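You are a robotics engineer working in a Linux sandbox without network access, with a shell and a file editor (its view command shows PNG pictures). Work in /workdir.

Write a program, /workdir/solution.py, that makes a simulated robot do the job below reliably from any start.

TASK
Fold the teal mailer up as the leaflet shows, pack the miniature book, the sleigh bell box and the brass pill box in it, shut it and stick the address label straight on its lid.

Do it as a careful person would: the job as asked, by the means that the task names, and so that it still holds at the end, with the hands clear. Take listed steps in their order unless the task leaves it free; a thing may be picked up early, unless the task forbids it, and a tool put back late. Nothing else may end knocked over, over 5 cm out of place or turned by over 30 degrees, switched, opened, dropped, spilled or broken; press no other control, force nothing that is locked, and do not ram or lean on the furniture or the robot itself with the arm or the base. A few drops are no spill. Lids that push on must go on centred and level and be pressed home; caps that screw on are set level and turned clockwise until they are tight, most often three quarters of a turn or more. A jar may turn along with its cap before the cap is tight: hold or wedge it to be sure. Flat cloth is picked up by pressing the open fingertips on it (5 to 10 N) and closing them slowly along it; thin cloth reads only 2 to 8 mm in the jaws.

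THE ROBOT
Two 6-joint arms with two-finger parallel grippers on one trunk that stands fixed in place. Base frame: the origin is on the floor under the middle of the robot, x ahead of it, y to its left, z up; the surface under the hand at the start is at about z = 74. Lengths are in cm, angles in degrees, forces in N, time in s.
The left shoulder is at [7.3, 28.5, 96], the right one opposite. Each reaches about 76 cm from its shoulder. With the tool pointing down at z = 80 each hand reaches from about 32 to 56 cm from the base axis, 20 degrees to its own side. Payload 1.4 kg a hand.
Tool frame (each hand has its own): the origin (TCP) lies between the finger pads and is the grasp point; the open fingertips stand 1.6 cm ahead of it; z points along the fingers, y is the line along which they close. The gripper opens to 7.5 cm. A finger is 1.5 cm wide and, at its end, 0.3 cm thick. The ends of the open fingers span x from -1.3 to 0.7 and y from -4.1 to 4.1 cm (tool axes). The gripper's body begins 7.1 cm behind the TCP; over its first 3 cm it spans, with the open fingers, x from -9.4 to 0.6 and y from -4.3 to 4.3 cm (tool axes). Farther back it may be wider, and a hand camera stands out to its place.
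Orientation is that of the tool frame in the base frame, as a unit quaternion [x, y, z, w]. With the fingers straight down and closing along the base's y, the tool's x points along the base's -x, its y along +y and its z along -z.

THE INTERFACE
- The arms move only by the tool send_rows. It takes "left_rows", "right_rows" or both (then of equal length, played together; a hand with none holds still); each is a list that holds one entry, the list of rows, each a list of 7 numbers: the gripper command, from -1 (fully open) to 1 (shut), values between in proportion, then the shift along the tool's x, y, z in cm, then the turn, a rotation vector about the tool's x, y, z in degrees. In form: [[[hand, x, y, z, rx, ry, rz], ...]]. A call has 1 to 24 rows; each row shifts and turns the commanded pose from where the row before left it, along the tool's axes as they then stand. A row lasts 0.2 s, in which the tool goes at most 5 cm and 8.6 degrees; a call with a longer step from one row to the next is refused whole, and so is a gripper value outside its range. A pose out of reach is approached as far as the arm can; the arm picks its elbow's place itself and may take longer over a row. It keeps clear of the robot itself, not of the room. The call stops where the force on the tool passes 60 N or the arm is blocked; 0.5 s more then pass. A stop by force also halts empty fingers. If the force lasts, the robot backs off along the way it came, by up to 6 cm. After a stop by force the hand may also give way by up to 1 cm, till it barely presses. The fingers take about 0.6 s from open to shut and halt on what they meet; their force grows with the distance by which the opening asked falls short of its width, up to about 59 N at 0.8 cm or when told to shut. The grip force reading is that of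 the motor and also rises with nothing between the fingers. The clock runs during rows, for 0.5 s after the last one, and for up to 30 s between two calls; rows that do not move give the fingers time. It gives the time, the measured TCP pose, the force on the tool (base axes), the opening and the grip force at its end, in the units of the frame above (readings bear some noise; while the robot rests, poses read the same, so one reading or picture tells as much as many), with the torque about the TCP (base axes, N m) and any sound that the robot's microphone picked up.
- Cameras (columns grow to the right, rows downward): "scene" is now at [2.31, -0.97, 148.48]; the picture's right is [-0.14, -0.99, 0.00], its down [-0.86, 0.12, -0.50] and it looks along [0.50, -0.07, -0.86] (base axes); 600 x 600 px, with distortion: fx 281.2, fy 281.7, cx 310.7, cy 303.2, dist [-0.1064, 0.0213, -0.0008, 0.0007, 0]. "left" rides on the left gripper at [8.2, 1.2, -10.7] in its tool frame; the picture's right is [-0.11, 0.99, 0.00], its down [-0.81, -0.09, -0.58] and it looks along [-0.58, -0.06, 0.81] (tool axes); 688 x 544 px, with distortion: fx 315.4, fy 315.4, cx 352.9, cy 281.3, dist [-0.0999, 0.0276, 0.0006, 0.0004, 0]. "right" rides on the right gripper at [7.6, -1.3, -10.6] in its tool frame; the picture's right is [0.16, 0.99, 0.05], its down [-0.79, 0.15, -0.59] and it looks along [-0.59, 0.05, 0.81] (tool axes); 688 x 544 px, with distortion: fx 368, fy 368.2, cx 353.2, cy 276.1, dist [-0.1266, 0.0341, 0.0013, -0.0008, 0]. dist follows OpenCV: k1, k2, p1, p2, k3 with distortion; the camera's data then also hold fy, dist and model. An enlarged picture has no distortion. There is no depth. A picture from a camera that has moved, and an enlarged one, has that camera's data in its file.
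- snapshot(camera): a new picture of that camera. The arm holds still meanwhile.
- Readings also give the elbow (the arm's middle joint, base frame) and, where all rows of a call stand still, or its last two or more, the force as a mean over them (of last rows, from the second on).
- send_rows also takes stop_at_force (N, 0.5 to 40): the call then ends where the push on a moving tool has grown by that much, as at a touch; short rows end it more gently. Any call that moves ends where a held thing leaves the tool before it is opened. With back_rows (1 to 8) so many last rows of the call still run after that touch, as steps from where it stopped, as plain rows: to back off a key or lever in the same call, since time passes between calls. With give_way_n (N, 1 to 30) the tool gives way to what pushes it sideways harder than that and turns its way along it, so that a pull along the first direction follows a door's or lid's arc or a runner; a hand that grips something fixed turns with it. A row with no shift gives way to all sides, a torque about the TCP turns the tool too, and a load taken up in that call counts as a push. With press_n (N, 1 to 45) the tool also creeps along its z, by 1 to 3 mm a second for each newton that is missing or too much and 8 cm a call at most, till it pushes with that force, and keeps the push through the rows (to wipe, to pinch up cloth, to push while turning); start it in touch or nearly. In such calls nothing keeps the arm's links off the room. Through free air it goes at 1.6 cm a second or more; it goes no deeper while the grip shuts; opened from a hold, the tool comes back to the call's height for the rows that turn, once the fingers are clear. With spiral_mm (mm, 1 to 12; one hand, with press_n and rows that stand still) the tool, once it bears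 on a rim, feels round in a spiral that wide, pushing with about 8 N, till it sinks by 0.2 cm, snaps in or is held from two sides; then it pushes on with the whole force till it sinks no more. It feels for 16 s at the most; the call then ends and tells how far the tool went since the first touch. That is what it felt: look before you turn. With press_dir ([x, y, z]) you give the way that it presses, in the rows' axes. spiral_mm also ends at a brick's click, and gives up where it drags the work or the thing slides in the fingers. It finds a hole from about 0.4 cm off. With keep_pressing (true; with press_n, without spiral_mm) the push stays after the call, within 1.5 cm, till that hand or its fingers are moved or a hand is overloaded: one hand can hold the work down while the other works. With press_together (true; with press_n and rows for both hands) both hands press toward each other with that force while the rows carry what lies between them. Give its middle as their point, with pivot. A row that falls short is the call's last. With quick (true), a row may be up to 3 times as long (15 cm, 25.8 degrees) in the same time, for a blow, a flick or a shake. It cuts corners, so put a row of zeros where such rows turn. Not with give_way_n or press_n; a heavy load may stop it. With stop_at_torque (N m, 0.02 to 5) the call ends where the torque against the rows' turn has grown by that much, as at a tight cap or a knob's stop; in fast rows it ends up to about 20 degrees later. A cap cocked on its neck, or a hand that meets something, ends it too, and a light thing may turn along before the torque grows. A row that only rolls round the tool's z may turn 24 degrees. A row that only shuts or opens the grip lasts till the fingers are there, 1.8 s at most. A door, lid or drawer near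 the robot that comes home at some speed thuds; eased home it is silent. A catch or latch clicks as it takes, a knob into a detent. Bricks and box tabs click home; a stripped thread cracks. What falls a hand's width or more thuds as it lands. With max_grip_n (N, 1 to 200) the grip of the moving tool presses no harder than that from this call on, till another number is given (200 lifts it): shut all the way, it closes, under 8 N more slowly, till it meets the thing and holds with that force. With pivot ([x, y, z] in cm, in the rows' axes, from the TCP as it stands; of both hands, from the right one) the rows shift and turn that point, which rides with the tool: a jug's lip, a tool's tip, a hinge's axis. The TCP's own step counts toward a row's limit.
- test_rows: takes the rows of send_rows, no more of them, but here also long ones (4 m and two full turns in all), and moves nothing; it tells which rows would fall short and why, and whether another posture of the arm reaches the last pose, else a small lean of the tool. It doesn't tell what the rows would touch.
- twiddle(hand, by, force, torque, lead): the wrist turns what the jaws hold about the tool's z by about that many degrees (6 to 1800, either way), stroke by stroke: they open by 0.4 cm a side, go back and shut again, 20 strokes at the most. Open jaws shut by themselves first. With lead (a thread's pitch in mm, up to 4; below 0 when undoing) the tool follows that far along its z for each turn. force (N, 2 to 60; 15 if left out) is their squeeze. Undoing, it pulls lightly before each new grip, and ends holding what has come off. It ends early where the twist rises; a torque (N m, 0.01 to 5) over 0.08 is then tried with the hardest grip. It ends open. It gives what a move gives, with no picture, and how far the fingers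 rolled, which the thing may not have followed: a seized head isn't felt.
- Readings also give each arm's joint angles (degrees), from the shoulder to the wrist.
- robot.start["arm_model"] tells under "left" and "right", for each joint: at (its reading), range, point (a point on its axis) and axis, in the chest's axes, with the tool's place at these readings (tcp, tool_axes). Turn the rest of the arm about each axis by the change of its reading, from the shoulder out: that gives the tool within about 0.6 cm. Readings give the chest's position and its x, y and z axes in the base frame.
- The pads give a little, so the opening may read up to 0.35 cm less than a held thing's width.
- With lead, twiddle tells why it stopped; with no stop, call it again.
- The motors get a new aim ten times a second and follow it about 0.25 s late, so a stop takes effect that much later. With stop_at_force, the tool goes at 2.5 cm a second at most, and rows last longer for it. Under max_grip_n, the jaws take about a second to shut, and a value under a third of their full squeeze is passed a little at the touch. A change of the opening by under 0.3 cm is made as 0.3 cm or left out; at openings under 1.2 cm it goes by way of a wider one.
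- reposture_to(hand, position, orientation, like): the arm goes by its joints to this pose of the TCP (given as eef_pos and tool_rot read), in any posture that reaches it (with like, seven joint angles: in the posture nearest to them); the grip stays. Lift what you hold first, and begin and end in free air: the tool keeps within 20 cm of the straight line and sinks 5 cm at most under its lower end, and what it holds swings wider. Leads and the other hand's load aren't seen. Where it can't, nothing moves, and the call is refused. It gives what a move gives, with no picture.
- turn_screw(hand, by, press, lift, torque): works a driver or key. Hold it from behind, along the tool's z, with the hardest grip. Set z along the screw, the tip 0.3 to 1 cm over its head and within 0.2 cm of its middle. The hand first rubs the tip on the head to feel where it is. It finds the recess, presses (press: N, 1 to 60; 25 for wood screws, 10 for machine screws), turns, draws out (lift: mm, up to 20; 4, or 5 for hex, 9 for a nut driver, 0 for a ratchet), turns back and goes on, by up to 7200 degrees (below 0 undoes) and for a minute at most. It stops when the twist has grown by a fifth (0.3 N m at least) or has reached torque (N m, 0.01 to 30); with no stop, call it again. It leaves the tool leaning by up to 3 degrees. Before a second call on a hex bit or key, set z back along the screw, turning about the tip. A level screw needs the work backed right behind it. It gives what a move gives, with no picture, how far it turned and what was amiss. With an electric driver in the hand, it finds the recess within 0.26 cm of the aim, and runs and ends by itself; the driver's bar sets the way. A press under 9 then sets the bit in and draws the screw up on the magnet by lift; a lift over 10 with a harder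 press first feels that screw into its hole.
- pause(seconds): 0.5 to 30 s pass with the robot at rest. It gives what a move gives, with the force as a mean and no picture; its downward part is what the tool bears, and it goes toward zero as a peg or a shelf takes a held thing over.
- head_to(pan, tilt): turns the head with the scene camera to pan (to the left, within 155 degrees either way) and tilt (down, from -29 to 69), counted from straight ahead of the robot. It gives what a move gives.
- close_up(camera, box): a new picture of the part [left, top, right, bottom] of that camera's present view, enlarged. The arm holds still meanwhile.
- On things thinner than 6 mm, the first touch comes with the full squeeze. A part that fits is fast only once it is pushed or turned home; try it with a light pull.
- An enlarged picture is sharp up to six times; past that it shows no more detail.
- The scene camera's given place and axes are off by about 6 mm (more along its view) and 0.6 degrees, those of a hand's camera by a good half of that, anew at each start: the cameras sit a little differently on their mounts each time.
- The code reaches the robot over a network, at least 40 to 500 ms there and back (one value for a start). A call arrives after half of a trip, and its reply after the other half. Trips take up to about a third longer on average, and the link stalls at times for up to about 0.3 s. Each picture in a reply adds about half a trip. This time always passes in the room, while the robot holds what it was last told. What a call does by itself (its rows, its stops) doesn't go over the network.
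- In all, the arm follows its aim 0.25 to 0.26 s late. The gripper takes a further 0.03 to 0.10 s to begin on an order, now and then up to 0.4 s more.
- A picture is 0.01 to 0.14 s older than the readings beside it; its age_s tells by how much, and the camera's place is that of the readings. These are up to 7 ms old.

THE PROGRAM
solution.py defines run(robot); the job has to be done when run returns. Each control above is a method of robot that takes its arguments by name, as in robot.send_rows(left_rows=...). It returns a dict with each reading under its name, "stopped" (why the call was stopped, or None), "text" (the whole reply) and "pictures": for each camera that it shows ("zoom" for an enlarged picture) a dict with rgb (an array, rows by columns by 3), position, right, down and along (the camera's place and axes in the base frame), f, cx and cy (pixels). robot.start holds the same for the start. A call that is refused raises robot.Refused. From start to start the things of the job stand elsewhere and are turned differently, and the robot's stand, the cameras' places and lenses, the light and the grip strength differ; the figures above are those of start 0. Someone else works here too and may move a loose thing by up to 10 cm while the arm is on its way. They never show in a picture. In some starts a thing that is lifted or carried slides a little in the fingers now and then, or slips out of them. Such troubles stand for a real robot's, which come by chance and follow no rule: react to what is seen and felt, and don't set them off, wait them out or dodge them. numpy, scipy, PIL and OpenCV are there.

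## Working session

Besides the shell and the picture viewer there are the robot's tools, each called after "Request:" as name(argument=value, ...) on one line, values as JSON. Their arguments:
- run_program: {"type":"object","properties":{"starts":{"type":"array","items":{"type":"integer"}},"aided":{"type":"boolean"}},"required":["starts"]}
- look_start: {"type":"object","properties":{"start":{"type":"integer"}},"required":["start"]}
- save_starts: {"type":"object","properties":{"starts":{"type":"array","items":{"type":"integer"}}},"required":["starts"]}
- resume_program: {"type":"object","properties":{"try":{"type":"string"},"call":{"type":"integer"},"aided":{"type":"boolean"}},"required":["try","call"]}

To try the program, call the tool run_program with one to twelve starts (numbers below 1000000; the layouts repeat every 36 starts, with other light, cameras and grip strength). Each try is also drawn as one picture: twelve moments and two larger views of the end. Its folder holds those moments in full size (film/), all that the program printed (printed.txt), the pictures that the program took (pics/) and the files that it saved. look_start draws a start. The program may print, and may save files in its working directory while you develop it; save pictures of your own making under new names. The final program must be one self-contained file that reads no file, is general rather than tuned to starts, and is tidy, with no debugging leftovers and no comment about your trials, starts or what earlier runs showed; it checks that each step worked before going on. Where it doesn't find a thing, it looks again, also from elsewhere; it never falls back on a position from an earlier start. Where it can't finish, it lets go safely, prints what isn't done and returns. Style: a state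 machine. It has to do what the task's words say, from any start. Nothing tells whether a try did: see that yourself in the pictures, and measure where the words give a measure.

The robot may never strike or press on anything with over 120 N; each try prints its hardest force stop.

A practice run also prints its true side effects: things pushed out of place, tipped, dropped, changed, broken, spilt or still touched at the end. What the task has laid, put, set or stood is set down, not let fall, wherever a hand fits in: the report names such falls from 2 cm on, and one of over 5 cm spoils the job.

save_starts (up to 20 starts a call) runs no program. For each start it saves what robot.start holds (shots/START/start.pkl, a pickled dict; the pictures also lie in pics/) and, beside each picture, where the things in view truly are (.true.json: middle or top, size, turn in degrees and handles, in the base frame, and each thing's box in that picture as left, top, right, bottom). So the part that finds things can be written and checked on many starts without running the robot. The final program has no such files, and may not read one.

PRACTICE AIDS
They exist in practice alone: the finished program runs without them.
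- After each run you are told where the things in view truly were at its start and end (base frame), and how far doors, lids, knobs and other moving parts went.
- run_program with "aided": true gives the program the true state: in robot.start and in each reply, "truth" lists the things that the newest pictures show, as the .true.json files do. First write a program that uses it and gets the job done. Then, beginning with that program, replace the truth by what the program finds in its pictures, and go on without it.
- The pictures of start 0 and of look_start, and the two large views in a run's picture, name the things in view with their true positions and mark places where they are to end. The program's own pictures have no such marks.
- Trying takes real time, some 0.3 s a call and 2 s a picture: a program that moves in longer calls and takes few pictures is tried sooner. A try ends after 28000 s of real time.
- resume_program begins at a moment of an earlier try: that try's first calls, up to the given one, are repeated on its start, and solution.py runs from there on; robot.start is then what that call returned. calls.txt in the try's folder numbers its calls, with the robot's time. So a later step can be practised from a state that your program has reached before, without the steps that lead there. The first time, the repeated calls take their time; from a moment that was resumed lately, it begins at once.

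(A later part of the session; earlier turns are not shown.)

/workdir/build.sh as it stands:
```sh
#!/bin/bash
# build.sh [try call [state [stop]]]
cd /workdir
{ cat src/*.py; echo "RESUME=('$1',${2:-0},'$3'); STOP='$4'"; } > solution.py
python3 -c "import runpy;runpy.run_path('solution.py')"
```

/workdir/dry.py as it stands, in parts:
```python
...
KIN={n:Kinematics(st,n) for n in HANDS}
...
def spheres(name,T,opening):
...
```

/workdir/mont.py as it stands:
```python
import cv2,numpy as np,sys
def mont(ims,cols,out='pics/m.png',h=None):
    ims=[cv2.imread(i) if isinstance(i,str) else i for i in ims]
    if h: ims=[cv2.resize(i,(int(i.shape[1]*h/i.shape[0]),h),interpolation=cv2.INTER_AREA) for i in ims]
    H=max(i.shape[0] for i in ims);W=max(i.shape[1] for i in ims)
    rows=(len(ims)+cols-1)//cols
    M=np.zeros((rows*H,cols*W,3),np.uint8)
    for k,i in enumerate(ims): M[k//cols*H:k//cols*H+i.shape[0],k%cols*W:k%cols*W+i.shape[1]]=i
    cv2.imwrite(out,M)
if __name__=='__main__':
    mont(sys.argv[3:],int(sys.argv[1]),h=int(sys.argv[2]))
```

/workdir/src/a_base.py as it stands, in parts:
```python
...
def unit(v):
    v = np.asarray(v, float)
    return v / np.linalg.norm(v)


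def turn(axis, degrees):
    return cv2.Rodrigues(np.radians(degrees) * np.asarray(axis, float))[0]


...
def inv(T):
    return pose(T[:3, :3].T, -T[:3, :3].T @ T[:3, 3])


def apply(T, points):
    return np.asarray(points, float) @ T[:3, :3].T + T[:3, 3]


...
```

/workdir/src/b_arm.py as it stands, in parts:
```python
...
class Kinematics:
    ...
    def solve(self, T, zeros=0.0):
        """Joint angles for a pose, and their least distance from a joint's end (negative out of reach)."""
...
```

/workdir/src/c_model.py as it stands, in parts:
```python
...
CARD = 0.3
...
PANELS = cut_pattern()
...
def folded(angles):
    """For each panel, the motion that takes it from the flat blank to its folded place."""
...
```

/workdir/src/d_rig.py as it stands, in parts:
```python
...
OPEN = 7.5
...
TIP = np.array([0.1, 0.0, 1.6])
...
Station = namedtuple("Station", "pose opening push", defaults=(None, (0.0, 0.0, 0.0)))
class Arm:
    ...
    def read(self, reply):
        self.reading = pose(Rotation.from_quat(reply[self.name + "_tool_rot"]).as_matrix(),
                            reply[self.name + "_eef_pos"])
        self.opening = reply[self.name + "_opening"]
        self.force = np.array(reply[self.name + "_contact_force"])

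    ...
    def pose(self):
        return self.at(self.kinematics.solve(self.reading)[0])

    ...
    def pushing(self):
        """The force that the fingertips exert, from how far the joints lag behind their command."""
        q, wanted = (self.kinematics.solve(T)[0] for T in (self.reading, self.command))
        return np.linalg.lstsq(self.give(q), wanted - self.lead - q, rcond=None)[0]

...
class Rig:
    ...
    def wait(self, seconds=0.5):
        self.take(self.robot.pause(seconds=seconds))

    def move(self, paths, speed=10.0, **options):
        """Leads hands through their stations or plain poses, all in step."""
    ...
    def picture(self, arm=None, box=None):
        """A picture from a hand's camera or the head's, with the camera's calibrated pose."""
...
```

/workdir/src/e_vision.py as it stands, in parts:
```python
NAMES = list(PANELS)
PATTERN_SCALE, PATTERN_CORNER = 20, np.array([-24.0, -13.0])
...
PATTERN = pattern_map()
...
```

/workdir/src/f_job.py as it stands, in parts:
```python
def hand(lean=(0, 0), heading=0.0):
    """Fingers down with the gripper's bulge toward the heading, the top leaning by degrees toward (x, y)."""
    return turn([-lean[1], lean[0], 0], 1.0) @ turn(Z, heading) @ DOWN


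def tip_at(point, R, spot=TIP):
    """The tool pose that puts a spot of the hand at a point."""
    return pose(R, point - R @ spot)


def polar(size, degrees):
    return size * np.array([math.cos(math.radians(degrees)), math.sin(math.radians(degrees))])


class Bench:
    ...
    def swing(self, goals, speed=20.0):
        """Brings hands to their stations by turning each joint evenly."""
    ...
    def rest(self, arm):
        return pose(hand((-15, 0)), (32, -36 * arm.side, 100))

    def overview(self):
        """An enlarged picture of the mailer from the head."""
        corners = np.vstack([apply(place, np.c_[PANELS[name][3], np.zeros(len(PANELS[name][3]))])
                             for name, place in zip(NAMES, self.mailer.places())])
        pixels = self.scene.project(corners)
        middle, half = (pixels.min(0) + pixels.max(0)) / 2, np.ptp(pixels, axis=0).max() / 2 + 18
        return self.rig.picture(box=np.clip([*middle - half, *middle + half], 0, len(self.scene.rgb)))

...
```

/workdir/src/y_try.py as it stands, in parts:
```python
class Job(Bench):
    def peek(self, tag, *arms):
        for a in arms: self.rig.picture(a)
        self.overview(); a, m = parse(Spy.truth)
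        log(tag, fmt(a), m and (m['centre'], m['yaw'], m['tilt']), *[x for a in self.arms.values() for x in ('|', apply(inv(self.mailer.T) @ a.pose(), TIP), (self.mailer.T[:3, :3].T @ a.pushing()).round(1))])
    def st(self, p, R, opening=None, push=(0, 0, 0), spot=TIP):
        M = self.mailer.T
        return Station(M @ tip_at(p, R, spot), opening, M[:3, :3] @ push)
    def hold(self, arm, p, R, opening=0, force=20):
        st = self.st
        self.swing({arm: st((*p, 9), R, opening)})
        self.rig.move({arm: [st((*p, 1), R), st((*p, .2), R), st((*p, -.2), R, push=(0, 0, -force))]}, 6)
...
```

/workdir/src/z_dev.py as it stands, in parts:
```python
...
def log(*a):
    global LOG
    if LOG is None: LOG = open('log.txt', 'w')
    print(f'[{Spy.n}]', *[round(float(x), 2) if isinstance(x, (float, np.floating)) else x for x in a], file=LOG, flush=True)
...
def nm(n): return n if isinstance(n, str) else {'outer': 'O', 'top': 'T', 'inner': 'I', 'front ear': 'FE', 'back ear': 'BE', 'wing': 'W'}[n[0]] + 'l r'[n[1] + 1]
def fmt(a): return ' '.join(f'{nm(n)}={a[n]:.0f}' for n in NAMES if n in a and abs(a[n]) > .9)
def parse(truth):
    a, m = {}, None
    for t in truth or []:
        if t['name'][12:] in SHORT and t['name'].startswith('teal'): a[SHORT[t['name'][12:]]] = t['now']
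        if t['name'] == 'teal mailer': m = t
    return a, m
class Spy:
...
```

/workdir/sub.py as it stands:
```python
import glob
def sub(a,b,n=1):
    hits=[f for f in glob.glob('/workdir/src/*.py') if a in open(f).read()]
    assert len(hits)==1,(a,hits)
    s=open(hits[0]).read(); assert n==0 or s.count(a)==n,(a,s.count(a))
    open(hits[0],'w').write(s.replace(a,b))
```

```bash
cd /workdir && cat >> src/y_try.py <<'EOF'
    def try1(self):
        L, R = self.rig.left, self.rig.right; st = self.st; M = self.mailer.T
        self.hold(L, (-1, 4.5), hand((-40, -3), 75), 0, 28)
        for lean, F in (((25, -14), 5), ((10, -14), 5), ((10, -6), 5), ((25, -6), 5), ((10, -20), 5), ((10, -14), 7)):
            Rr = hand(lean, 180); w = 3.0
            spot = TIP - np.sign(Rr[1, 1]) * Y * w / 2
            S = lambda v, z, fv=0, fz=0: st((3, -v, z), Rr, w, (0, fv, fz), spot)
            where = lambda: (apply(inv(M) @ R.pose(), spot), (M[:3, :3].T @ R.pushing()).round(1))
            self.swing({R: S(13, 2)})
            self.rig.move({R: [S(12.8, .3), S(12.8, -0.1, 0, -1), S(12.14, -.1, 1, -1), S(12.14, -.1, F, -1)]}, 3)
            log(lean, F, *where())
            for z in (.2, .5, 1.0, 1.5):
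                self.rig.move({R: [S(12.14 - z * z / 12, z, F, -F * z / 6)]}, .7); log('   ', *where())
            self.rig.move({R: [S(13, .3, F), S(13, 1)]}, 3)
        self.peek('later')
EOF
./build.sh 010_start15 68 try1 next; python3 dry.py try1 42.3 .6 -102 | sort | uniq | head
```

```text
-- try1
time 76
```

Request:
resume_program(try="010_start15", call=68, aided=true)

```text
start 15: the program ran to its end; ended at 182 s after 46 calls; force stops 0; side effects: order box is still touched; picture: runs/021_start15/film.png
truly, at the start (base frame, cm): teal mailer middle [42.3, 0.6, 74.4], turned -102.0 degrees; miniature book middle [30.2, -32.8, 75.7], turned 15.0 degrees; teal mailer inside top [42.7, 0.6, 74.5], turned -102.0 degrees; sleigh bell box middle [31.5, -45.4, 75.8], turned -6.0 degrees; brass pill box middle [34.5, -39.5, 75.7], turned -63.0 degrees; address label middle [44.6, 35.9, 81.7], turned -89.0 degrees; order tray middle [32.0, -39.6, 74.9], turned -169.0 degrees; teal mailer right inner wall middle [38.1, -18.8, 74.4], turned to 0.0 degrees (shut 90.0, open 0.0); label feeder middle [48.3, 35.9, 78.0], turned -89.0 degrees; teal mailer right wall top middle [38.8, -15.5, 74.4], turned to 0.0 degrees (shut 90.0, open 0.0); teal mailer right front ear middle [31.0, -9.3, 74.4], turned to -0.0 degrees (shut 90.0, open 0.0); teal mailer right outer wall middle [39.6, -12.1, 74.4], turned to -0.0 degrees (shut 90.0, open 0.0); teal mailer left inner wall middle [46.5, 20.1, 74.4], turned to 0.0 degrees (shut 90.0, open 0.0); teal mailer right back ear middle [48.5, -13.1, 74.4], turned to 0.0 degrees (shut 90.0, open 0.0); teal mailer left front ear middle [36.2, 14.4, 74.4], turned to -0.0 degrees (shut 90.0, open 0.0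); mailing carton left flap middle [62.1, 33.3, 83.6], turned to 7.0 degrees (shut -90.0, open 60.0)
truly, at the end (base frame, cm): teal mailer middle [42.4, 0.6, 74.4], turned -102.0 degrees; teal mailer inside top [42.8, 0.5, 74.5], turned -102.0 degrees; sleigh bell box middle [31.5, -45.4, 75.8], turned -6.0 degrees; address label middle [44.6, 35.9, 81.7], turned -89.0 degrees; teal mailer front wall middle [33.6, 2.5, 74.4], turned to 0.7 degrees (shut 90.0, open 0.0); teal mailer back wall middle [51.3, -1.2, 74.4], turned to 0.0 degrees (shut 90.0, open 0.0); teal mailer right front ear middle [31.2, -9.4, 74.4], turned to 0.0 degrees (shut 90.0, open 0.0); teal mailer left back ear middle [53.6, 10.7, 74.4], turned to 0.0 degrees (shut 90.0, open 0.0); teal mailer left outer wall middle [45.1, 13.3, 74.4], turned to 0.1 degrees (shut 90.0, open 0.0); teal mailer lid middle [60.0, -3.0, 74.4], turned to -0.0 degrees (shut 90.0, open 0.0); teal mailer left wall top middle [45.8, 16.8, 74.4], turned to 0.0 degrees (shut 90.0, open 0.0); teal mailer right back ear middle [48.7, -13.1, 74.4], turned to 0.0 degrees (shut 90.0, open 0.0); teal mailer right outer wall middle [39.8, -12.1, 74.4], turned to 0.0 degrees (shut 90.0, open 0.0); teal mailer left front ear middle [36.1, 14.3, 74.4], turned to 0.0 degrees (shut 90.0, open 0.0); teal mailer left lid wing middle [62.3, 7.8, 74.4], turned to 0.0 degrees (shut 90.0, open 0.0); teal mailer right wall top middle [39.1, -15.5, 74.4], turned to -0.0 degrees (shut 90.0, open 0.0)
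truly, parts that move: teal mailer right inner wall turns from 90 (shut) to 0 (open) degrees: 0 at the start, 0 to 0 on the way, 0 at the end; teal mailer right wall top turns from 90 (shut) to 0 (open) degrees: 0 at the start, 0 to 0 on the way, -0 at the end; teal mailer right front ear turns from 90 (shut) to 0 (open) degrees: -0 at the start, -0 to -0 on the way, 0 at the end; teal mailer right outer wall turns from 90 (shut) to 0 (open) degrees: -0 at the start, -0 to -0 on the way, 0 at the end; teal mailer left inner wall turns from 90 (shut) to 0 (open) degrees: 0 at the start, 0 to 0 on the way, 0 at the end; teal mailer right back ear turns from 90 (shut) to 0 (open) degrees: 0 at the start, 0 to 0 on the way, 0 at the end; teal mailer left front ear turns from 90 (shut) to 0 (open) degrees: -0 at the start, -0 to -0 on the way, 0 at the end; mailing carton left flap turns from -90 (shut) to 60 (open) degrees: 7 at the start, 7 to 7 on the way, 7 at the end
```

```bash
cd /workdir && ./lg
```

```text
09:01:35
runs/021_start15
[68] STATE try1 cpu 0.24
[72] (25, -14) 5 [ 2.54 -9.93  0.98] [-0.7  1.8 -2.7]
[73]     [ 2.32 -9.44  1.28] [-0.   0.4 -0.1]
[74]     [ 2.41 -9.49  1.4 ] [0.1 0.1 0.5]
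[75]     [ 2.5  -9.37  1.85] [ 0.7 -0.4  0.8]
[76]     [ 2.73 -9.22  2.32] [ 0.6 -0.4  0.3]
[79] (10, -14) 5 [  2.92 -11.99   0.  ] [-0.2  4.5 -1.2]
[80]     [  2.92 -11.97   0.06] [0.2 4.3 0.9]
[81]     [  2.93 -11.95   0.34] [0.5 4.4 1. ]
[82]     [  2.94 -11.96   0.68] [0.7 4.2 1.5]
[83]     [  3.53 -10.44   1.15] [-0.1  0.9  2.5]
[86] (10, -6) 5 [  3.19 -11.96  -0.07] [-0.1  4.7 -1.1]
[87]     [  3.19 -11.95  -0.01] [0.1 4.5 1.1]
[88]     [  3.18 -11.94   0.24] [0.  4.6 1. ]
[89]     [  3.2  -11.9    0.53] [0.3 4.2 1.8]
[90]     [  3.21 -11.88   0.79] [0.6 4.  2.7]
[93] (25, -6) 5 [  3.16 -11.88   0.13] [-0.6  5.1 -2.7]
[94]     [  3.15 -11.88   0.2 ] [ 0.2  4.9 -0. ]
[95]     [  3.16 -11.88   0.4 ] [0.5 4.7 0.6]
[96]     [  3.15 -11.88   0.83] [1.  4.4 0.9]
[97]     [  3.19 -11.81   1.11] [1.2 4.3 1.7]
[100] (10, -20) 5 [  3.12 -11.99   0.06] [-0.6  4.7 -1.8]
[101]     [  3.12 -11.95   0.08] [-0.1  4.4  0.6]
[102]     [  3.11 -11.95   0.32] [0.  4.1 0.8]
[103]     [  3.12 -11.94   0.57] [0.2 4.1 1.6]
[104]     [  3.29 -10.04   1.77] [0.  0.4 0.9]
[107] (10, -14) 7 [  3.14 -11.81   0.07] [-0.3  6.7 -1.7]
[108]     [  3.11 -11.8    0.17] [-0.2  6.3  0.2]
[109]     [  3.15 -11.77   0.44] [-0.   6.1  0.2]
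[110]     [  3.15 -11.8    0.59] [0.4 5.8 1.5]
[111]     [  3.17 -11.7    0.98] [0.6 5.7 1.6]
[113] later  ([42.4, 0.6, 74.4], -102.0, 0) | [-1.25  3.89 -0.74] [ -0.1   0.  -27.3] | [  3.22 -11.3    1.24] [ 0.3 -0.8  1. ]
[114] END None
```

```bash
cd /workdir && cat > e.py <<'EOF'
s=open('src/y_try.py').read()
s=s[:s.index('    def try1')]+'''    def try1(self):
        L, R = self.rig.left, self.rig.right; st = self.st; M = self.mailer.T
        Rl = hand((-40, -3), 75)
        self.hold(L, (0, 4.5), Rl, 0, 26)
        Rr = hand((15, -6), 180); w = 3.0; hinge = np.array([3, -5.9, .1])
        spot = TIP - np.sign(Rr[1, 1]) * Y * w / 2
        def P(a, r): return hinge + r * np.array([0, -np.cos(np.radians(a)), np.sin(np.radians(a))])
        def go(items, speed):
            self.rig.move({R: [st(p, Rr, w, f, spot) for p, f in items], L: [st((0, 4.5, -.5), Rl, 0, (0, -.6 * f[1], -26)) for p, f in items]}, speed)
            p, f = apply(inv(M) @ R.pose(), spot) - hinge, M[:3, :3].T @ R.pushing()
            log('angle', np.degrees(np.arctan2(p[2], -p[1])), 'r', np.hypot(*p[1:]), 'torque', -np.cross(p, f)[0], f.round(1))
        self.swing({R: st((3, -13, 3), Rr, w, spot=spot)})
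        go([((3, -12.8, .3), 0 * Y), ((3, -12.7, -.1), -Z), ((3, -12.1, -.1), Y - Z), ((3, -12.0, -.1), 3 * Y - 2 * Z), ((3, -11.8, -.1), 10 * Y - 3 * Z)], 3)
        def A(a, r, ax, n): return P(a, r), ax * unit(hinge - P(a, 1)) + n * unit(P(a + 1, 1) - P(a, 1))
        for a, n in ((2, 1), (5, 2), (10, 3.5), (15, 4), (20, 4.5), (28, 5)):
            go([A(a, 5.95, 10, n)], .7)
        self.peek('up')
        go([A(15, 6.1, 3, 0), A(15, 7.5, 0, 0)], 2); self.peek('free')
        Rr = hand((20, -18), 180); w = 0; spot = TIP
        go([A(15, 8.5, 0, 0), A(2, 7, 0, 0), A(2, 6.2, 0, 0)], 3)
        for a, r in ((10, 5.9), (20, 5.5), (35, 5), (50, 4.8), (70, 4.8), (90, 4.8), (110, 4.8), (130, 4.8), (150, 4.8), (170, 4.8)):
            go([A(a, r, 3 if a < 40 else 0, 5)], 3); self.peek(a)
        self.rig.wait(15)
        go([A(a, 4.8, 0, 0) for a in range(170, 50, -10)], 8); self.peek('free', R)
        self.swing({R: self.rest(R)})
        return 'next'
'''
s=s.replace("""m and (m['centre'], m['yaw'], m['tilt']), *[x for a in self.arms.values() for x in ('|', apply(inv(self.mailer.T) @ a.pose(), TIP), (self.mailer.T[:3, :3].T @ a.pushing()).round(1))])""","""m and (*m['centre'], m['yaw'], m['tilt']), *[x for a in arms for x in ('|', apply(inv(self.mailer.T) @ a.pose(), TIP).round(1), (self.mailer.T[:3, :3].T @ a.pushing()).round(1), a.opening)])""")
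open('src/y_try.py','w').write(s)
EOF
python3 e.py; ./build.sh 010_start15 68 try1 next; python3 dry.py try1 42.3 .6 -102 | sort | uniq | head
```

```text
-- try1
time 63
```

Request:
resume_program(try="010_start15", call=68, aided=true)

```text
start 15: the program ran to its end; ended at 174 s after 40 calls; force stops 0; side effects: order box is still touched; picture: runs/022_start15/film.png
truly, at the start (base frame, cm): teal mailer middle [42.3, 0.6, 74.4], turned -102.0 degrees; miniature book middle [30.2, -32.8, 75.7], turned 15.0 degrees; teal mailer inside top [42.7, 0.6, 74.5], turned -102.0 degrees; sleigh bell box middle [31.5, -45.4, 75.8], turned -6.0 degrees; brass pill box middle [34.5, -39.5, 75.7], turned -63.0 degrees; address label middle [44.6, 35.9, 81.7], turned -89.0 degrees; order tray middle [32.0, -39.6, 74.9], turned -169.0 degrees; teal mailer right inner wall middle [38.1, -18.8, 74.4], turned to 0.0 degrees (shut 90.0, open 0.0); label feeder middle [48.3, 35.9, 78.0], turned -89.0 degrees; teal mailer right wall top middle [38.8, -15.5, 74.4], turned to 0.0 degrees (shut 90.0, open 0.0); teal mailer right front ear middle [31.0, -9.3, 74.4], turned to -0.0 degrees (shut 90.0, open 0.0); teal mailer right outer wall middle [39.6, -12.1, 74.4], turned to -0.0 degrees (shut 90.0, open 0.0); teal mailer left inner wall middle [46.5, 20.1, 74.4], turned to 0.0 degrees (shut 90.0, open 0.0); teal mailer right back ear middle [48.5, -13.1, 74.4], turned to 0.0 degrees (shut 90.0, open 0.0); teal mailer left front ear middle [36.2, 14.4, 74.4], turned to -0.0 degrees (shut 90.0, open 0.0); mailing carton left flap middle [62.1, 33.3, 83.6], turned to 7.0 degrees (shut -90.0, open 60.0)
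truly, at the end (base frame, cm): teal mailer middle [42.6, 0.5, 74.4], turned -100.0 degrees; miniature book middle [30.2, -32.8, 75.7], turned 15.0 degrees; teal mailer inside top [43.0, 0.4, 74.5], turned -100.0 degrees; sleigh bell box middle [31.5, -45.4, 75.8], turned -6.0 degrees; brass pill box middle [34.5, -39.5, 75.7], turned -63.0 degrees; address label middle [44.6, 35.9, 81.7], turned -89.0 degrees; teal mailer back wall middle [51.5, -1.1, 74.4], turned to 0.0 degrees (shut 90.0, open 0.0); teal mailer front wall middle [37.0, 1.5, 77.5], turned to 94.7 degrees (shut 90.0, open 0.0); teal mailer left back ear middle [53.5, 10.8, 74.4], turned to 0.0 degrees (shut 90.0, open 0.0); teal mailer left outer wall middle [44.9, 13.3, 74.4], turned to 0.0 degrees (shut 90.0, open 0.0); teal mailer lid middle [60.2, -2.7, 74.4], turned to 0.0 degrees (shut 90.0, open 0.0); teal mailer right back ear middle [49.2, -13.0, 74.4], turned to 0.0 degrees (shut 90.0, open 0.0); teal mailer right outer wall middle [40.2, -12.3, 74.4], turned to 0.0 degrees (shut 90.0, open 0.0); teal mailer left front ear middle [37.4, 13.1, 77.5], turned to -39.2 degrees (shut 90.0, open 0.0); teal mailer left wall top middle [45.5, 16.7, 74.4], turned to 0.0 degrees (shut 90.0, open 0.0); teal mailer left lid wing middle [62.3, 8.1, 74.4], turned to 0.0 degrees (shut 90.0, open 0.0)
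truly, parts that move: teal mailer right inner wall turns from 90 (shut) to 0 (open) degrees: 0 at the start, 0 to 0 on the way, 0 at the end; teal mailer right wall top turns from 90 (shut) to 0 (open) degrees: 0 at the start, 0 to 0 on the way, -0 at the end; teal mailer right front ear turns from 90 (shut) to 0 (open) degrees: -0 at the start, -68.8 to -0 on the way, -39.2 at the end; teal mailer right outer wall turns from 90 (shut) to 0 (open) degrees: -0 at the start, -0 to -0 on the way, 0 at the end; teal mailer left inner wall turns from 90 (shut) to 0 (open) degrees: 0 at the start, 0 to 0 on the way, 0 at the end; teal mailer right back ear turns from 90 (shut) to 0 (open) degrees: 0 at the start, 0 to 0 on the way, 0 at the end; teal mailer left front ear turns from 90 (shut) to 0 (open) degrees: -0 at the start, -68.8 to -0 on the way, -39.2 at the end; mailing carton left flap turns from -90 (shut) to 60 (open) degrees: 7 at the start, 7 to 7 on the way, 7 at the end
```

```bash
cd /workdir && ./lg
```

```text
09:04:46
runs/022_start15
[68] STATE try1 cpu 0.3
[72] angle -0.86 r 5.81 torque -23.07 [-0.5  9.8 -3.8]
[73] angle 0.29 r 5.75 torque 10.53 [ 0.3 10.   1.8]
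[74] angle 4.43 r 5.79 torque 14.4 [ 0.2 10.2  1.7]
[75] angle 11.55 r 5.76 torque 18.96 [-0.  10.7  1.2]
[76] angle 14.69 r 5.6 torque 26.21 [ 0.2 10.5  2.1]
[77] angle 18.03 r 5.49 torque 31.98 [ 0.3 10.5  2.7]
[78] angle 25.59 r 5.5 torque 35.2 [ 0.4 10.6  2. ]
[79] up front=22 (42.6, 0.5, 74.4, -100.0, 0)
[80] angle 14.61 r 7.08 torque 7.63 [ 0.4 -0.8  1.3]
[81] free front=6 (42.6, 0.5, 74.4, -100.0, 0)
[82] angle -0.06 r 6.38 torque 8.08 [ 0.2 -0.4  1.3]
[83] angle 12.96 r 5.82 torque 22.13 [-0.3  3.9  3. ]
[84] 10 front=17 (42.6, 0.5, 74.4, -100.0, 0)
[85] angle 19.83 r 5.79 torque 24.34 [-0.3  5.4  2.5]
[86] 20 front=23 (42.6, 0.5, 74.4, -100.0, 0)
[87] angle 26.91 r 5.7 torque 31.64 [0.5 7.6 2.4]
[88] 35 front=30 (42.6, 0.5, 74.4, -100.0, 0)
[89] angle 41.41 r 5.62 torque 29.94 [-0.1  7.1  0.9]
[90] 50 front=43 (42.6, 0.5, 74.4, -100.0, 0)
[91] angle 57.67 r 5.58 torque 34.29 [-0.8  8.7 -2.3]
[92] 70 front=58 (42.6, 0.5, 74.4, -100.0, 0)
[93] angle 94.26 r 5.45 torque 30.45 [ 0.5  5.5 -1.4]
[94] 90 front=92 (42.6, 0.5, 74.4, -100.0, 0)
[95] angle 116.07 r 5.55 torque 21.48 [ 0.8  3.6 -1.4]
[96] 110 front=114 (42.6, 0.5, 74.4, -100.0, 0)
[97] angle 134.87 r 5.65 torque 12.24 [ 1.8  1.9 -1.2]
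[98] 130 front=134 (42.6, 0.5, 74.4, -100.0, 0)
[99] angle 141.4 r 5.6 torque 51.24 [-0.9  3.7 -8.8]
[100] 150 front=141 FEl=-12 FEr=-12 (42.6, 0.5, 74.4, -100.0, 0)
[101] angle 148.85 r 5.51 torque 86.28 [ -2.7   5.1 -15.2]
[102] 170 front=148 FEl=-32 FEr=-32 (42.6, 0.5, 74.4, -100.0, 0)
[104] angle 63.01 r 4.54 torque 0.47 [ 0.3 -0.4  1. ]
[106] free front=95 FEl=-39 FEr=-39 (42.6, 0.5, 74.4, -100.0, 0) | [ 3.4 -8.   4.1] [ 0.4 -0.4  1. ] 0.0
[108] END next
```

```bash
cd /workdir && cat > opt.py <<'EOF'
from dry import *
import itertools
def sdf_tables():
    out=[]
    for k in range(len(NAMES)):
        m=np.pad((PATTERN!=k).astype(np.uint8),400,constant_values=1)[::4,::4]
        out.append(cv2.distanceTransform(m,cv2.DIST_L2,5)/5)
    return out
SDF=sdf_tables()
def card_clear(c,places,skip=()):
    best=(99,0,0)
    for k,P in enumerate(places):
        if NAMES[k] in skip or (P[2,2]>.999 and P[2,3]<74.1): continue
        p=apply(inv(P),c[:,:3]); ij=np.round((p[:,:2]-PATTERN_CORNER)*5+100).astype(int)
        d=np.hypot(SDF[k][np.clip(ij[:,1],0,SDF[k].shape[0]-1),np.clip(ij[:,0],0,SDF[k].shape[1]-1)],p[:,2]-.15)-c[:,3]-.15
        if d.min()<best[0]: best=(d.min(),d.argmin(),nm(NAMES[k]))
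    return best
def ang(**a): return {n:v for n in NAMES for k,v in a.items() if k in (nm(n),nm(n)[:-1])}
def score(name,T,opening,M,scenes,others=(),skip=()):
    q,sp=KIN[name].solve(T)
    if sp<6: return (-9,'j')
    c,t=spheres(name,T,opening); nf=t!='fing'; r=[(sp/6,'joint')]
    r.append(((c[nf,2]-c[nf,3]-74).min(),'table'))
    r.append(((np.linalg.norm(c[:,:3]-np.clip(c[:,:3],[-12,-42,87],[16,42,89.5]),axis=1)-c[:,3]).min()-2,'chest'))
    for P in scenes:
        d,i,n=card_clear(c,P,skip); r.append((d,f'{t[i]}/{n}'))
    for o in others: r.append(((cdist(c[:,:3],o[:,:3])-c[:,3:]-o[:,3]).min()-2.5,'hh'))
    return min(r)
def search(name,p,opening,angles,others=(),boxes=((40,0,-90),),top=6,skip=(),spot=TIP,lu=range(-60,61,15),lv=range(-60,16,15),hs=range(-180,180,20)):
    res=[]; ctx=[]
    for b in boxes:
        M=pose(turn(Z,b[2]),(*b[:2],74)); on='left' if name=='right' else 'right'
        ctx.append((M,[[M@P for P in folded(a).values()] for a in angles],[spheres(on,M@T,w)[0] for T,w in others]))
    for a,b,h in itertools.product(lu,lv,hs):
        if np.hypot(a,b)>75: continue
        res.append((min(score(name,M@tip_at(p,hand((a,b),h),spot),opening,M,sc,ot,skip) for M,sc,ot in ctx),a,b,h))
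    for r in sorted(res)[::-1][:top]: print(f'{r[0][0]:.1f} {r[0][1]}',r[1:],end=' | ')
    print()
if __name__=='__main__':
    B=((40,-5,-90),(40,8,-90))
    for p in ((-5,-3,.3),(-7,-3.5,.3),(-3,-4,.3)):
        search('left',p,0,[ang(back=b) for b in (100,120,140)],boxes=B)
    for p in ((-3,2.5,.3),(0,2.5,.3)):
        search('left',p,0,[ang(back=85,front=b) for b in (90,120,140)],[(tip_at(q,hand((20,-10),180)),0) for q in ((3,-12,0),(4,-6,5),(4,-1.5,3.5))],boxes=B)
EOF
python3 opt.py
```

```text
-0.2 body/lid (30, -60, 40) | -0.4 j5/tuck (0, -45, -20) | -0.5 j5/tuck (-15, -45, 0) | -0.6 chest (-30, -45, 160) | -0.7 body/Wl (-60, -30, 120) | -0.8 body/Wl (-45, -15, 140) | 
0.2 body/lid (30, -60, 40) | -0.1 table (15, -45, -20) | -0.2 body/Wl (-60, -30, 100) | -0.4 table (-60, -30, 120) | -0.4 body/Wl (-30, -45, 140) | -0.4 body/Wl (-30, -30, -40) | 
0.5 fore/tuck (30, -45, 20) | 0.4 j5/tuck (15, -45, 0) | 0.3 table (30, -60, 40) | -0.3 body/Wl (-60, -15, -40) | -0.3 chest (-45, -30, -20) | -0.5 j5/tuck (0, -45, 0) | 
-0.6 carr/lid (-30, -30, 80) | -0.8 stalk/FEl (-45, -30, 60) | -0.8 carr/Wl (-30, -30, 100) | -0.9 carr/front (-30, -45, 80) | -1.0 carr/Wl (-45, -30, 80) | -1.0 body/FEl (-45, -30, 140) | 
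-1.0 carr/lid (-45, -30, 80) | -1.1 body/BEl (-60, -30, 120) | -1.1 carr/back (-45, 15, 80) | -1.2 body/back (-30, 15, 100) | -1.2 body/BEl (-60, -15, 120) | -1.2 body/back (-45, 15, 100) | 
```

```bash
cd /workdir && cat > src/g_fold.py <<'EOF'


def sided(side, outward, back, heading=90.0):
    """A hand's orientation in the mailer's frame, given for the right hand and mirrored for the left."""
    return hand((side * outward, back), 90 + side * (heading - 90))


def pointing(wrist, bulge):
    """The orientation with the wrist in one direction from the fingertips and the bulge toward another."""
    z = -unit(wrist)
    x = -unit(bulge - z * (z @ bulge))
    return np.c_[x, np.cross(z, x), z]


def fingertip(R, toward, opening):
    """The inner corner of the finger that lies farther along a direction."""
    return TIP + np.sign(R[:, 1] @ toward) * opening / 2 * Y


class Crease:
    """Places and directions about one panel's crease, in the mailer's frame."""

    def __init__(self, name, angles, along):
        parent, point, outward, _ = PANELS[name]
        place = folded(angles)[parent]
        self.centre = apply(place, np.array([*point, CARD / 2]) + along * np.abs(np.cross(outward, Z)))
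        self.flat, self.up = place[:3, :3] @ outward, place[:3, 2]

    def out(self, angle):
        return polar(1, angle) @ [self.flat, self.up]

    def at(self, angle, radius, lift=0.0):
        return self.centre + radius * self.out(angle) + lift * self.out(angle + 90)


class Folding(Bench):
    def station(self, point, R, opening=None, push=(0, 0, 0), spot=TIP):
        """A station that is given in the mailer's frame."""
        return Station(self.mailer.T @ tip_at(point, R, spot), opening, self.mailer.T[:3, :3] @ push)

    def pin(self, arm, point, R, opening=0.0, force=26.0):
        """Presses the mailer onto the table with a hand's fingertips."""
        point = np.array([*point, CARD])
        self.swing({arm: self.station(point + 6 * Z - 4 * R[:, 2], R, opening)})
        self.rig.move({arm: [self.station(point + 1.5 * Z, R)]})
        self.rig.move({arm: [self.station(point, R), self.station(point - 0.025 * force * Z, R, push=-force * Z)]}, 4)

    def unpin(self, arm):
        T = arm.aim
        self.rig.move({arm: [pose(p=0.6 * Z) @ T, pose(p=2 * Z) @ T, pose(p=7 * Z - 4 * T[:3, 2]) @ T]})

    def work(self, arm, stations, speed):
        """Moves one hand while the other, which pins the mailer, leans against most of its push."""
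        other = self.arms[-arm.side]
        braces = [Station(other.aim, None, np.r_[-0.6 * np.asarray(push)[:2], other.push[2]]) for _, _, push in stations]
        self.rig.move({arm: stations, other: braces}, speed)

    def pry(self, arm, crease, length, R, force, angle):
        """Lifts a flat panel by the friction of a finger pad on its edge; tells whether the edge stayed on."""
        spot, radius = fingertip(R, crease.flat, 3.0), length - 0.03 * force
        low = crease.centre * [1, 1, 0] - 0.1 * Z

        def edge(out, up, inward=0.0, down=0.0):
            return self.station(low + out * crease.flat + up * Z, R, 3.0, -inward * crease.flat - down * Z, spot)

        def lifted(a, out, share):
            push = share * force * (min(0.4, 0.08 + 0.025 * a) * crease.out(a + 90) - crease.out(a))
            return self.station(crease.at(a, out, -0.05), R, 3.0, push, spot)

        self.swing({arm: edge(length + 1.0, 4.0)})
        self.work(arm, [edge(length + 0.7, 0.4), edge(length + 0.6, 0, 0, 1), edge(length, 0, 1, 1),
                        edge(length - 0.1, 0, 3, 2), edge(radius, 0, force, 1.5 + 0.15 * force)], 3)
        self.work(arm, [lifted(a, radius, 1) for a in (2, *np.linspace(5, angle, 5))], 0.8)
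        held = -arm.pushing() @ self.mailer.T[:3, :3] @ crease.out(angle) > 0.6 * force
        log('pry', held, self.mailer.T[:3, :3].T @ arm.pushing())
        self.work(arm, [lifted(0.6 * angle, length, 0.3), lifted(0.6 * angle, length + 1.5, 0)], 3)
        return held

    def raise_front(self):
        left, right = self.rig.left, self.rig.right
        self.pin(left, (1, 4.5), hand((-40, -3), 75))
        crease = Crease("front", {}, 2.5)
        self.pry(right, crease, 6.24, hand((15, -6), 180), 10, 32)
        self.peek('pried')
        R = hand((20, -16), 180)

        def on(a, radius, push=0.0):
            return self.station(crease.at(a, radius, -0.3 * (a > 5)), R, 0.0, push * crease.out(max(a + 90, 135)))

        self.work(right, [on(15, 8.5), on(1, 7.2), on(1, 6.3)], 4)
        self.work(right, [on(12, 5.9, 4), on(22, 5.7, 6), *(on(a, 5.4, 6.5) for a in (35, 50, 70)), *(on(a, 5.2, 5) for a in (90, 105, 120, 130, 141))], 3)
        self.peek('over', right)
        self.rig.wait(15)
        self.work(right, [on(a, 5.0) for a in range(140, 59, -20)], 6)
        self.peek('free', right)
        self.swing({right: self.rest(right)})
        self.unpin(left)
        return "lift_wing"

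    def lift_wing(self):
        left, right = self.rig.left, self.rig.right
        self.pin(left, (0, 18), hand((-25, -20), 75))
        self.pry(right, Crease(("wing", 1), {}, 18.6), 5.33, hand((8, -15), 90), 7, 35)
        self.peek('pried', right)
        self.unpin(left)
        return "raise_back"

    def raise_back(self):
        left, right = self.rig.left, self.rig.right
        self.pin(left, (-4, 0), hand((-25, -22), 85))

        def fork(back, wing, depth, skew, push=0.0):
            place = folded({"back": back, ("wing", 1): wing})["wing", 1]
            R = place[:3, :3] @ pointing(turn(Z, skew) @ X, Y)
            return self.station(apply(place, (14.05 - depth, 18.4, 0)), R, 2.0, push * folded({"back": back})["back"][:3, 2],
                                fingertip(R, -place[:3, 2], 2.0))

        R = turn(Y, -32) @ pointing(turn(Z, -15) @ X, Y)
        spot = fingertip(R, -Z, 2.8)
        self.swing({right: self.station((16, 18.4, 3), R, 2.8, spot=spot)})
        self.work(right, [self.station((u, 18.4, z), R, 2.8, spot=spot) for u, z in ((15, 0.3), (12.9, 0.25), (12.5, 1.2))], 3)
        self.peek('under', right)
        way = [(8, 28, 2.5, -15, 1.5), (22, 22, 3.2, -12, 2.5), (40, 18, 3.8, -5, 2.6), (60, 15, 4, 0, 2.6), (85, 14, 4, 10, 2.4)]
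        for w in way:
            self.work(right, [fork(*w)], 5); self.peek(w, right)
        self.work(right, [fork(70, 14, 4, 5, 1), fork(55, 15, 4, 0, 0.3)], 5)
        self.unpin(left)
        self.peek('unpinned', right)
        return "crease_back"

    def crease_back(self):
        left, right = self.rig.left, self.rig.right
        def fork(back, wing, depth, skew, push=0.0):
            place = folded({"back": back, ("wing", 1): wing})["wing", 1]
            R = place[:3, :3] @ pointing(turn(Z, skew) @ X, Y)
            return self.station(apply(place, (14.05 - depth, 18.4, 0)), R, 2.0, push * folded({"back": back})["back"][:3, 2],
                                fingertip(R, -place[:3, 2], 2.0))
        self.pin(left, (-21.5, 0), hand((-28, 0), 0), OPEN, 30)
        way = [(70, 14, 4, 5, 1), (90, 14, 4, 10, 2.2), (110, 12, 4, 15, 2), (125, 8, 4, 20, 2), (143, 2, 4, 20, 2)]
        for w in way:
            self.work(right, [fork(*w)], 5); self.peek(w, right)
        self.rig.wait(12)
        self.work(right, [fork(*w[:4]) for w in way[:0:-1]] + [fork(82, 14, 4, 10), fork(82, 14, -3, 10)], 6)
        self.peek('free', right)
        self.swing({right: self.rest(right)})
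        self.unpin(left)
        self.swing({left: self.rest(left)})
        self.peek('end')
        return "next"
EOF
cat > src/y_try.py <<'EOF'


class Job(Folding):
    def peek(self, tag, *arms):
        a = {}
        for arm in (*arms, None):
            self.rig.picture(arm) if arm else self.overview()
            b, m = parse(Spy.truth); a.update(b)
        self.mailer.angles.update(a)
        log(tag, fmt(a), m and (*m['centre'], m['yaw'], m['tilt']), *[x for a in arms for x in ('|', apply(inv(self.mailer.T) @ a.pose(), TIP).round(1), (self.mailer.T[:3, :3].T @ a.pushing()).round(1), a.opening)])
EOF
./build.sh 010_start15 68 raise_front next; python3 dry.py raise_front,lift_wing,raise_back,crease_back 42.3 .6 -102;  python3 dry.py raise_front,lift_wing,raise_back,crease_back 40 0 -90
```

```text
-- raise_front
-- lift_wing
[817, 759] the left hand cannot reach its station (joints [-25.  77.  14.  63.  19.  -2.])
-- raise_back
-- crease_back
[856, 771, 339] the right hand cannot reach along its path (joints [ 20.  32. 163. -90. -39. -45.])
time 98
-- raise_front
-- lift_wing
-- raise_back
-- crease_back
[856, 771, 339] the right hand cannot reach along its path (joints [  12.   49.  163. -101.  -59.  -72.])
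time 124
```

```bash
cd /workdir && cat > e.py <<'EOF'
from sub import sub
sub("(0, 18), hand((-25, -20), 75)","(-5, 17), hand((-25, -28), 75)")
sub("(110, 12, 4, 15, 2), (125, 8, 4, 20, 2), (143, 2, 4, 20, 2)","(110, 5, 4, 15, 2), (125, -4, 4, 20, 2), (143, -12, 4, 20, 2)")
EOF
python3 e.py; ./build.sh 010_start15 68 raise_front next; python3 dry.py lift_wing,raise_back,crease_back 42.3 .6 -102 front=88;  python3 dry.py raise_back,crease_back 40 0 -90
```

```text
-- lift_wing
-- raise_back
-- crease_back
crease_back:856>work:771 chest=2.2(cmd Rfore)
time 98
-- raise_back
-- crease_back
time 73
```

Request:
resume_program(try="010_start15", call=68, aided=true)

```text
start 15: the program ran to its end; ended at 283 s after 87 calls; force stops 0; side effects: none; picture: runs/023_start15/film.png
truly, at the start (base frame, cm): teal mailer middle [42.3, 0.6, 74.4], turned -102.0 degrees; miniature book middle [30.2, -32.8, 75.7], turned 15.0 degrees; teal mailer inside top [42.7, 0.6, 74.5], turned -102.0 degrees; sleigh bell box middle [31.5, -45.4, 75.8], turned -6.0 degrees; brass pill box middle [34.5, -39.5, 75.7], turned -63.0 degrees; address label middle [44.6, 35.9, 81.7], turned -89.0 degrees; order tray middle [32.0, -39.6, 74.9], turned -169.0 degrees; teal mailer right inner wall middle [38.1, -18.8, 74.4], turned to 0.0 degrees (shut 90.0, open 0.0); label feeder middle [48.3, 35.9, 78.0], turned -89.0 degrees; teal mailer right wall top middle [38.8, -15.5, 74.4], turned to 0.0 degrees (shut 90.0, open 0.0); teal mailer right front ear middle [31.0, -9.3, 74.4], turned to -0.0 degrees (shut 90.0, open 0.0); teal mailer right outer wall middle [39.6, -12.1, 74.4], turned to -0.0 degrees (shut 90.0, open 0.0); teal mailer left inner wall middle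 [46.5, 20.1, 74.4], turned to 0.0 degrees (shut 90.0, open 0.0); teal mailer right back ear middle [48.5, -13.1, 74.4], turned to 0.0 degrees (shut 90.0, open 0.0); teal mailer left front ear middle [36.2, 14.4, 74.4], turned to -0.0 degrees (shut 90.0, open 0.0); mailing carton left flap middle [62.1, 33.3, 83.6], turned to 7.0 degrees (shut -90.0, open 60.0)
truly, at the end (base frame, cm): teal mailer middle [40.8, 2.9, 74.4], turned -101.0 degrees; miniature book middle [30.2, -32.8, 75.7], turned 15.0 degrees; teal mailer inside top [41.2, 2.9, 74.6], turned -101.0 degrees; sleigh bell box middle [31.5, -45.4, 75.8], turned -6.0 degrees; brass pill box middle [34.5, -39.5, 75.7], turned -63.0 degrees; address label middle [44.6, 35.9, 81.7], turned -89.0 degrees; order tray middle [32.0, -39.6, 74.9], turned -169.0 degrees; label feeder middle [48.3, 35.9, 78.0], turned -89.0 degrees; teal mailer left front ear middle [36.8, 16.1, 77.4], turned to -1.1 degrees (shut 90.0, open 0.0); teal mailer left inner wall middle [44.6, 22.5, 74.4], turned to 0.1 degrees (shut 90.0, open 0.0); teal mailer left wall top middle [44.0, 19.1, 74.4], turned to -0.1 degrees (shut 90.0, open 0.0); teal mailer right inner wall middle [36.9, -16.6, 74.4], turned to -0.0 degrees (shut 90.0, open 0.0); mailing carton left flap middle [62.1, 33.3, 83.6], turned to 7.0 degrees (shut -90.0, open 60.0); teal mailer left outer wall middle [43.3, 15.7, 74.4], turned to 0.0 degrees (shut 90.0, open 0.0); teal mailer right wall top middle [37.6, -13.2, 74.4], turned to -0.1 degrees (shut 90.0, open 0.0); mailing carton front flap middle [62.3, 22.5, 84.0], turned to 6.0 degrees (shut -90.0, open 60.0)
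truly, parts that move: teal mailer right inner wall turns from 90 (shut) to 0 (open) degrees: 0 at the start, 0 to 0 on the way, -0 at the end; teal mailer right wall top turns from 90 (shut) to 0 (open) degrees: 0 at the start, -0.1 to 0 on the way, -0.1 at the end; teal mailer right front ear turns from 90 (shut) to 0 (open) degrees: -0 at the start, -5.4 to -0 on the way, -1.1 at the end; teal mailer right outer wall turns from 90 (shut) to 0 (open) degrees: -0 at the start, -0 to 0.1 on the way, 0 at the end; teal mailer left inner wall turns from 90 (shut) to 0 (open) degrees: 0 at the start, -0.2 to 0.1 on the way, 0.1 at the end; teal mailer right back ear turns from 90 (shut) to 0 (open) degrees: 0 at the start, 0 to 0 on the way, 0 at the end; teal mailer left front ear turns from 90 (shut) to 0 (open) degrees: -0 at the start, -5.4 to -0 on the way, -1.1 at the end; mailing carton left flap turns from -90 (shut) to 60 (open) degrees: 7 at the start, 7 to 7 on the way, 7 at the end
```

```bash
cd /workdir && ./lg
```

```text
09:11:12
runs/023_start15
[68] STATE raise_front cpu 0.29
[75] pry True [ 1.21 10.51  2.18]
[77] pried front=6 (42.4, 0.6, 74.4, -102.0, 0)
[82] over front=137 FEl=-5 FEr=-5 (42.4, 0.6, 74.4, -102.0, 0) | [ 1.9 -1.4  4.3] [ 0.6  2.7 -4.5] 0.0
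[86] free front=82 FEl=-1 FEr=-1 (42.4, 0.6, 74.4, -102.0, 0) | [ 2.7 -8.3  4.2] [ 0.  -0.1  0.9] 0.0
[89] STATE lift_wing cpu 0.67
[96] pry True [-7.39  0.45 -2.4 ]
[99] pried Wr=16 (42.4, 0.6, 74.4, -102.0, 0) | [13.6 18.6  2.7] [-0.1 -0.4  0.4] 2.99
[101] STATE raise_back cpu 0.85
[108] under front=82 FEl=-1 Wr=17 (42.4, 0.6, 74.4, -102.0, 0) | [12.2 18.6  2.1] [-0.6  0.5  0.2] 2.7
[111] (8, 28, 2.5, -15, 1.5) front=82 back=2 FEl=-1 Wr=33 (42.4, 0.6, 74.4, -102.0, 0) | [11.6 18.4  3.7] [-2.7  0.5  1.1] 2.02
[114] (22, 22, 3.2, -12, 2.5) front=82 back=9 lid=4 FEl=-1 Wr=50 (42.4, 0.6, 74.4, -102.0, 0) | [10.9 17.4  6.3] [-2.1 -0.6  2.2] 2.02
[117] (40, 18, 3.8, -5, 2.6) front=82 back=20 lid=9 FEl=-1 Wr=62 (42.4, 0.6, 74.4, -102.0, 0) | [10.4 15.1  9. ] [-1.8 -1.4  2.6] 2.02
[120] (60, 15, 4, 0, 2.6) front=82 back=38 lid=10 FEl=-1 Wr=69 (42.4, 0.6, 74.4, -102.0, 0) | [10.1 11.5 11.4] [-1.3 -1.8  1.8] 2.02
[123] (85, 14, 4, 10, 2.4) front=82 back=64 lid=10 FEl=-1 Wr=71 (42.4, 0.6, 74.4, -102.0, 0) | [10.2  5.7 12.4] [-2.4 -1.3 -0.7] 2.02
[127] unpinned front=82 back=26 FEl=-1 Wr=39 (41.4, 3.0, 77.1, -101.0, 27) | [10.  12.2 11.1] [-2.3  0.2 -0.4] 2.01
[128] STATE crease_back cpu 1.26
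[134] (70, 14, 4, 5, 1) FEl=-1 Wr=39 (40.8, 2.9, 74.4, -101.0, 0) | [10.1  8.9 12.2] [-1.5  0.5 -0.2] 2.01
[137] (90, 14, 4, 10, 2.2) FEl=-1 Wr=39 (40.8, 2.9, 74.4, -101.0, 0) | [ 9.7  3.6 11.9] [-0.8  0.3 -0.2] 2.01
[140] (110, 5, 4, 15, 2) FEl=-1 FEr=-1 (40.8, 2.9, 74.4, -101.0, 0) | [10.2 -0.3 10.6] [-1.8  0.8 -0.8] 2.01
[143] (125, -4, 4, 20, 2) FEl=-1 FEr=-1 (40.8, 2.9, 74.4, -101.0, 0) | [10.6 -3.2  8.6] [-1.5  0.8 -0.9] 2.01
[146] (143, -12, 4, 20, 2) FEl=-1 FEr=-1 (40.8, 2.9, 74.4, -101.0, 0) | [10.9 -5.7  5.7] [-2.5  1.7 -1.7] 2.01
[150] free FEl=-1 Wr=39 (40.8, 2.9, 74.4, -101.0, 0) | [16.5  4.7 12.7] [-0.  -0.1  0.1] 2.01
[154] end FEl=-1 (40.8, 2.9, 74.4, -101.0, 0)
[155] END next
```

```bash
cd /workdir && d=runs/023_start15; python3 mont.py 3 400 $d/p107_r.jpg $d/p113_r.jpg $d/p122_r.jpg $d/p108_s.jpg $d/p123_s.jpg $d/p154_s.jpg
```

```text
(no output)
```

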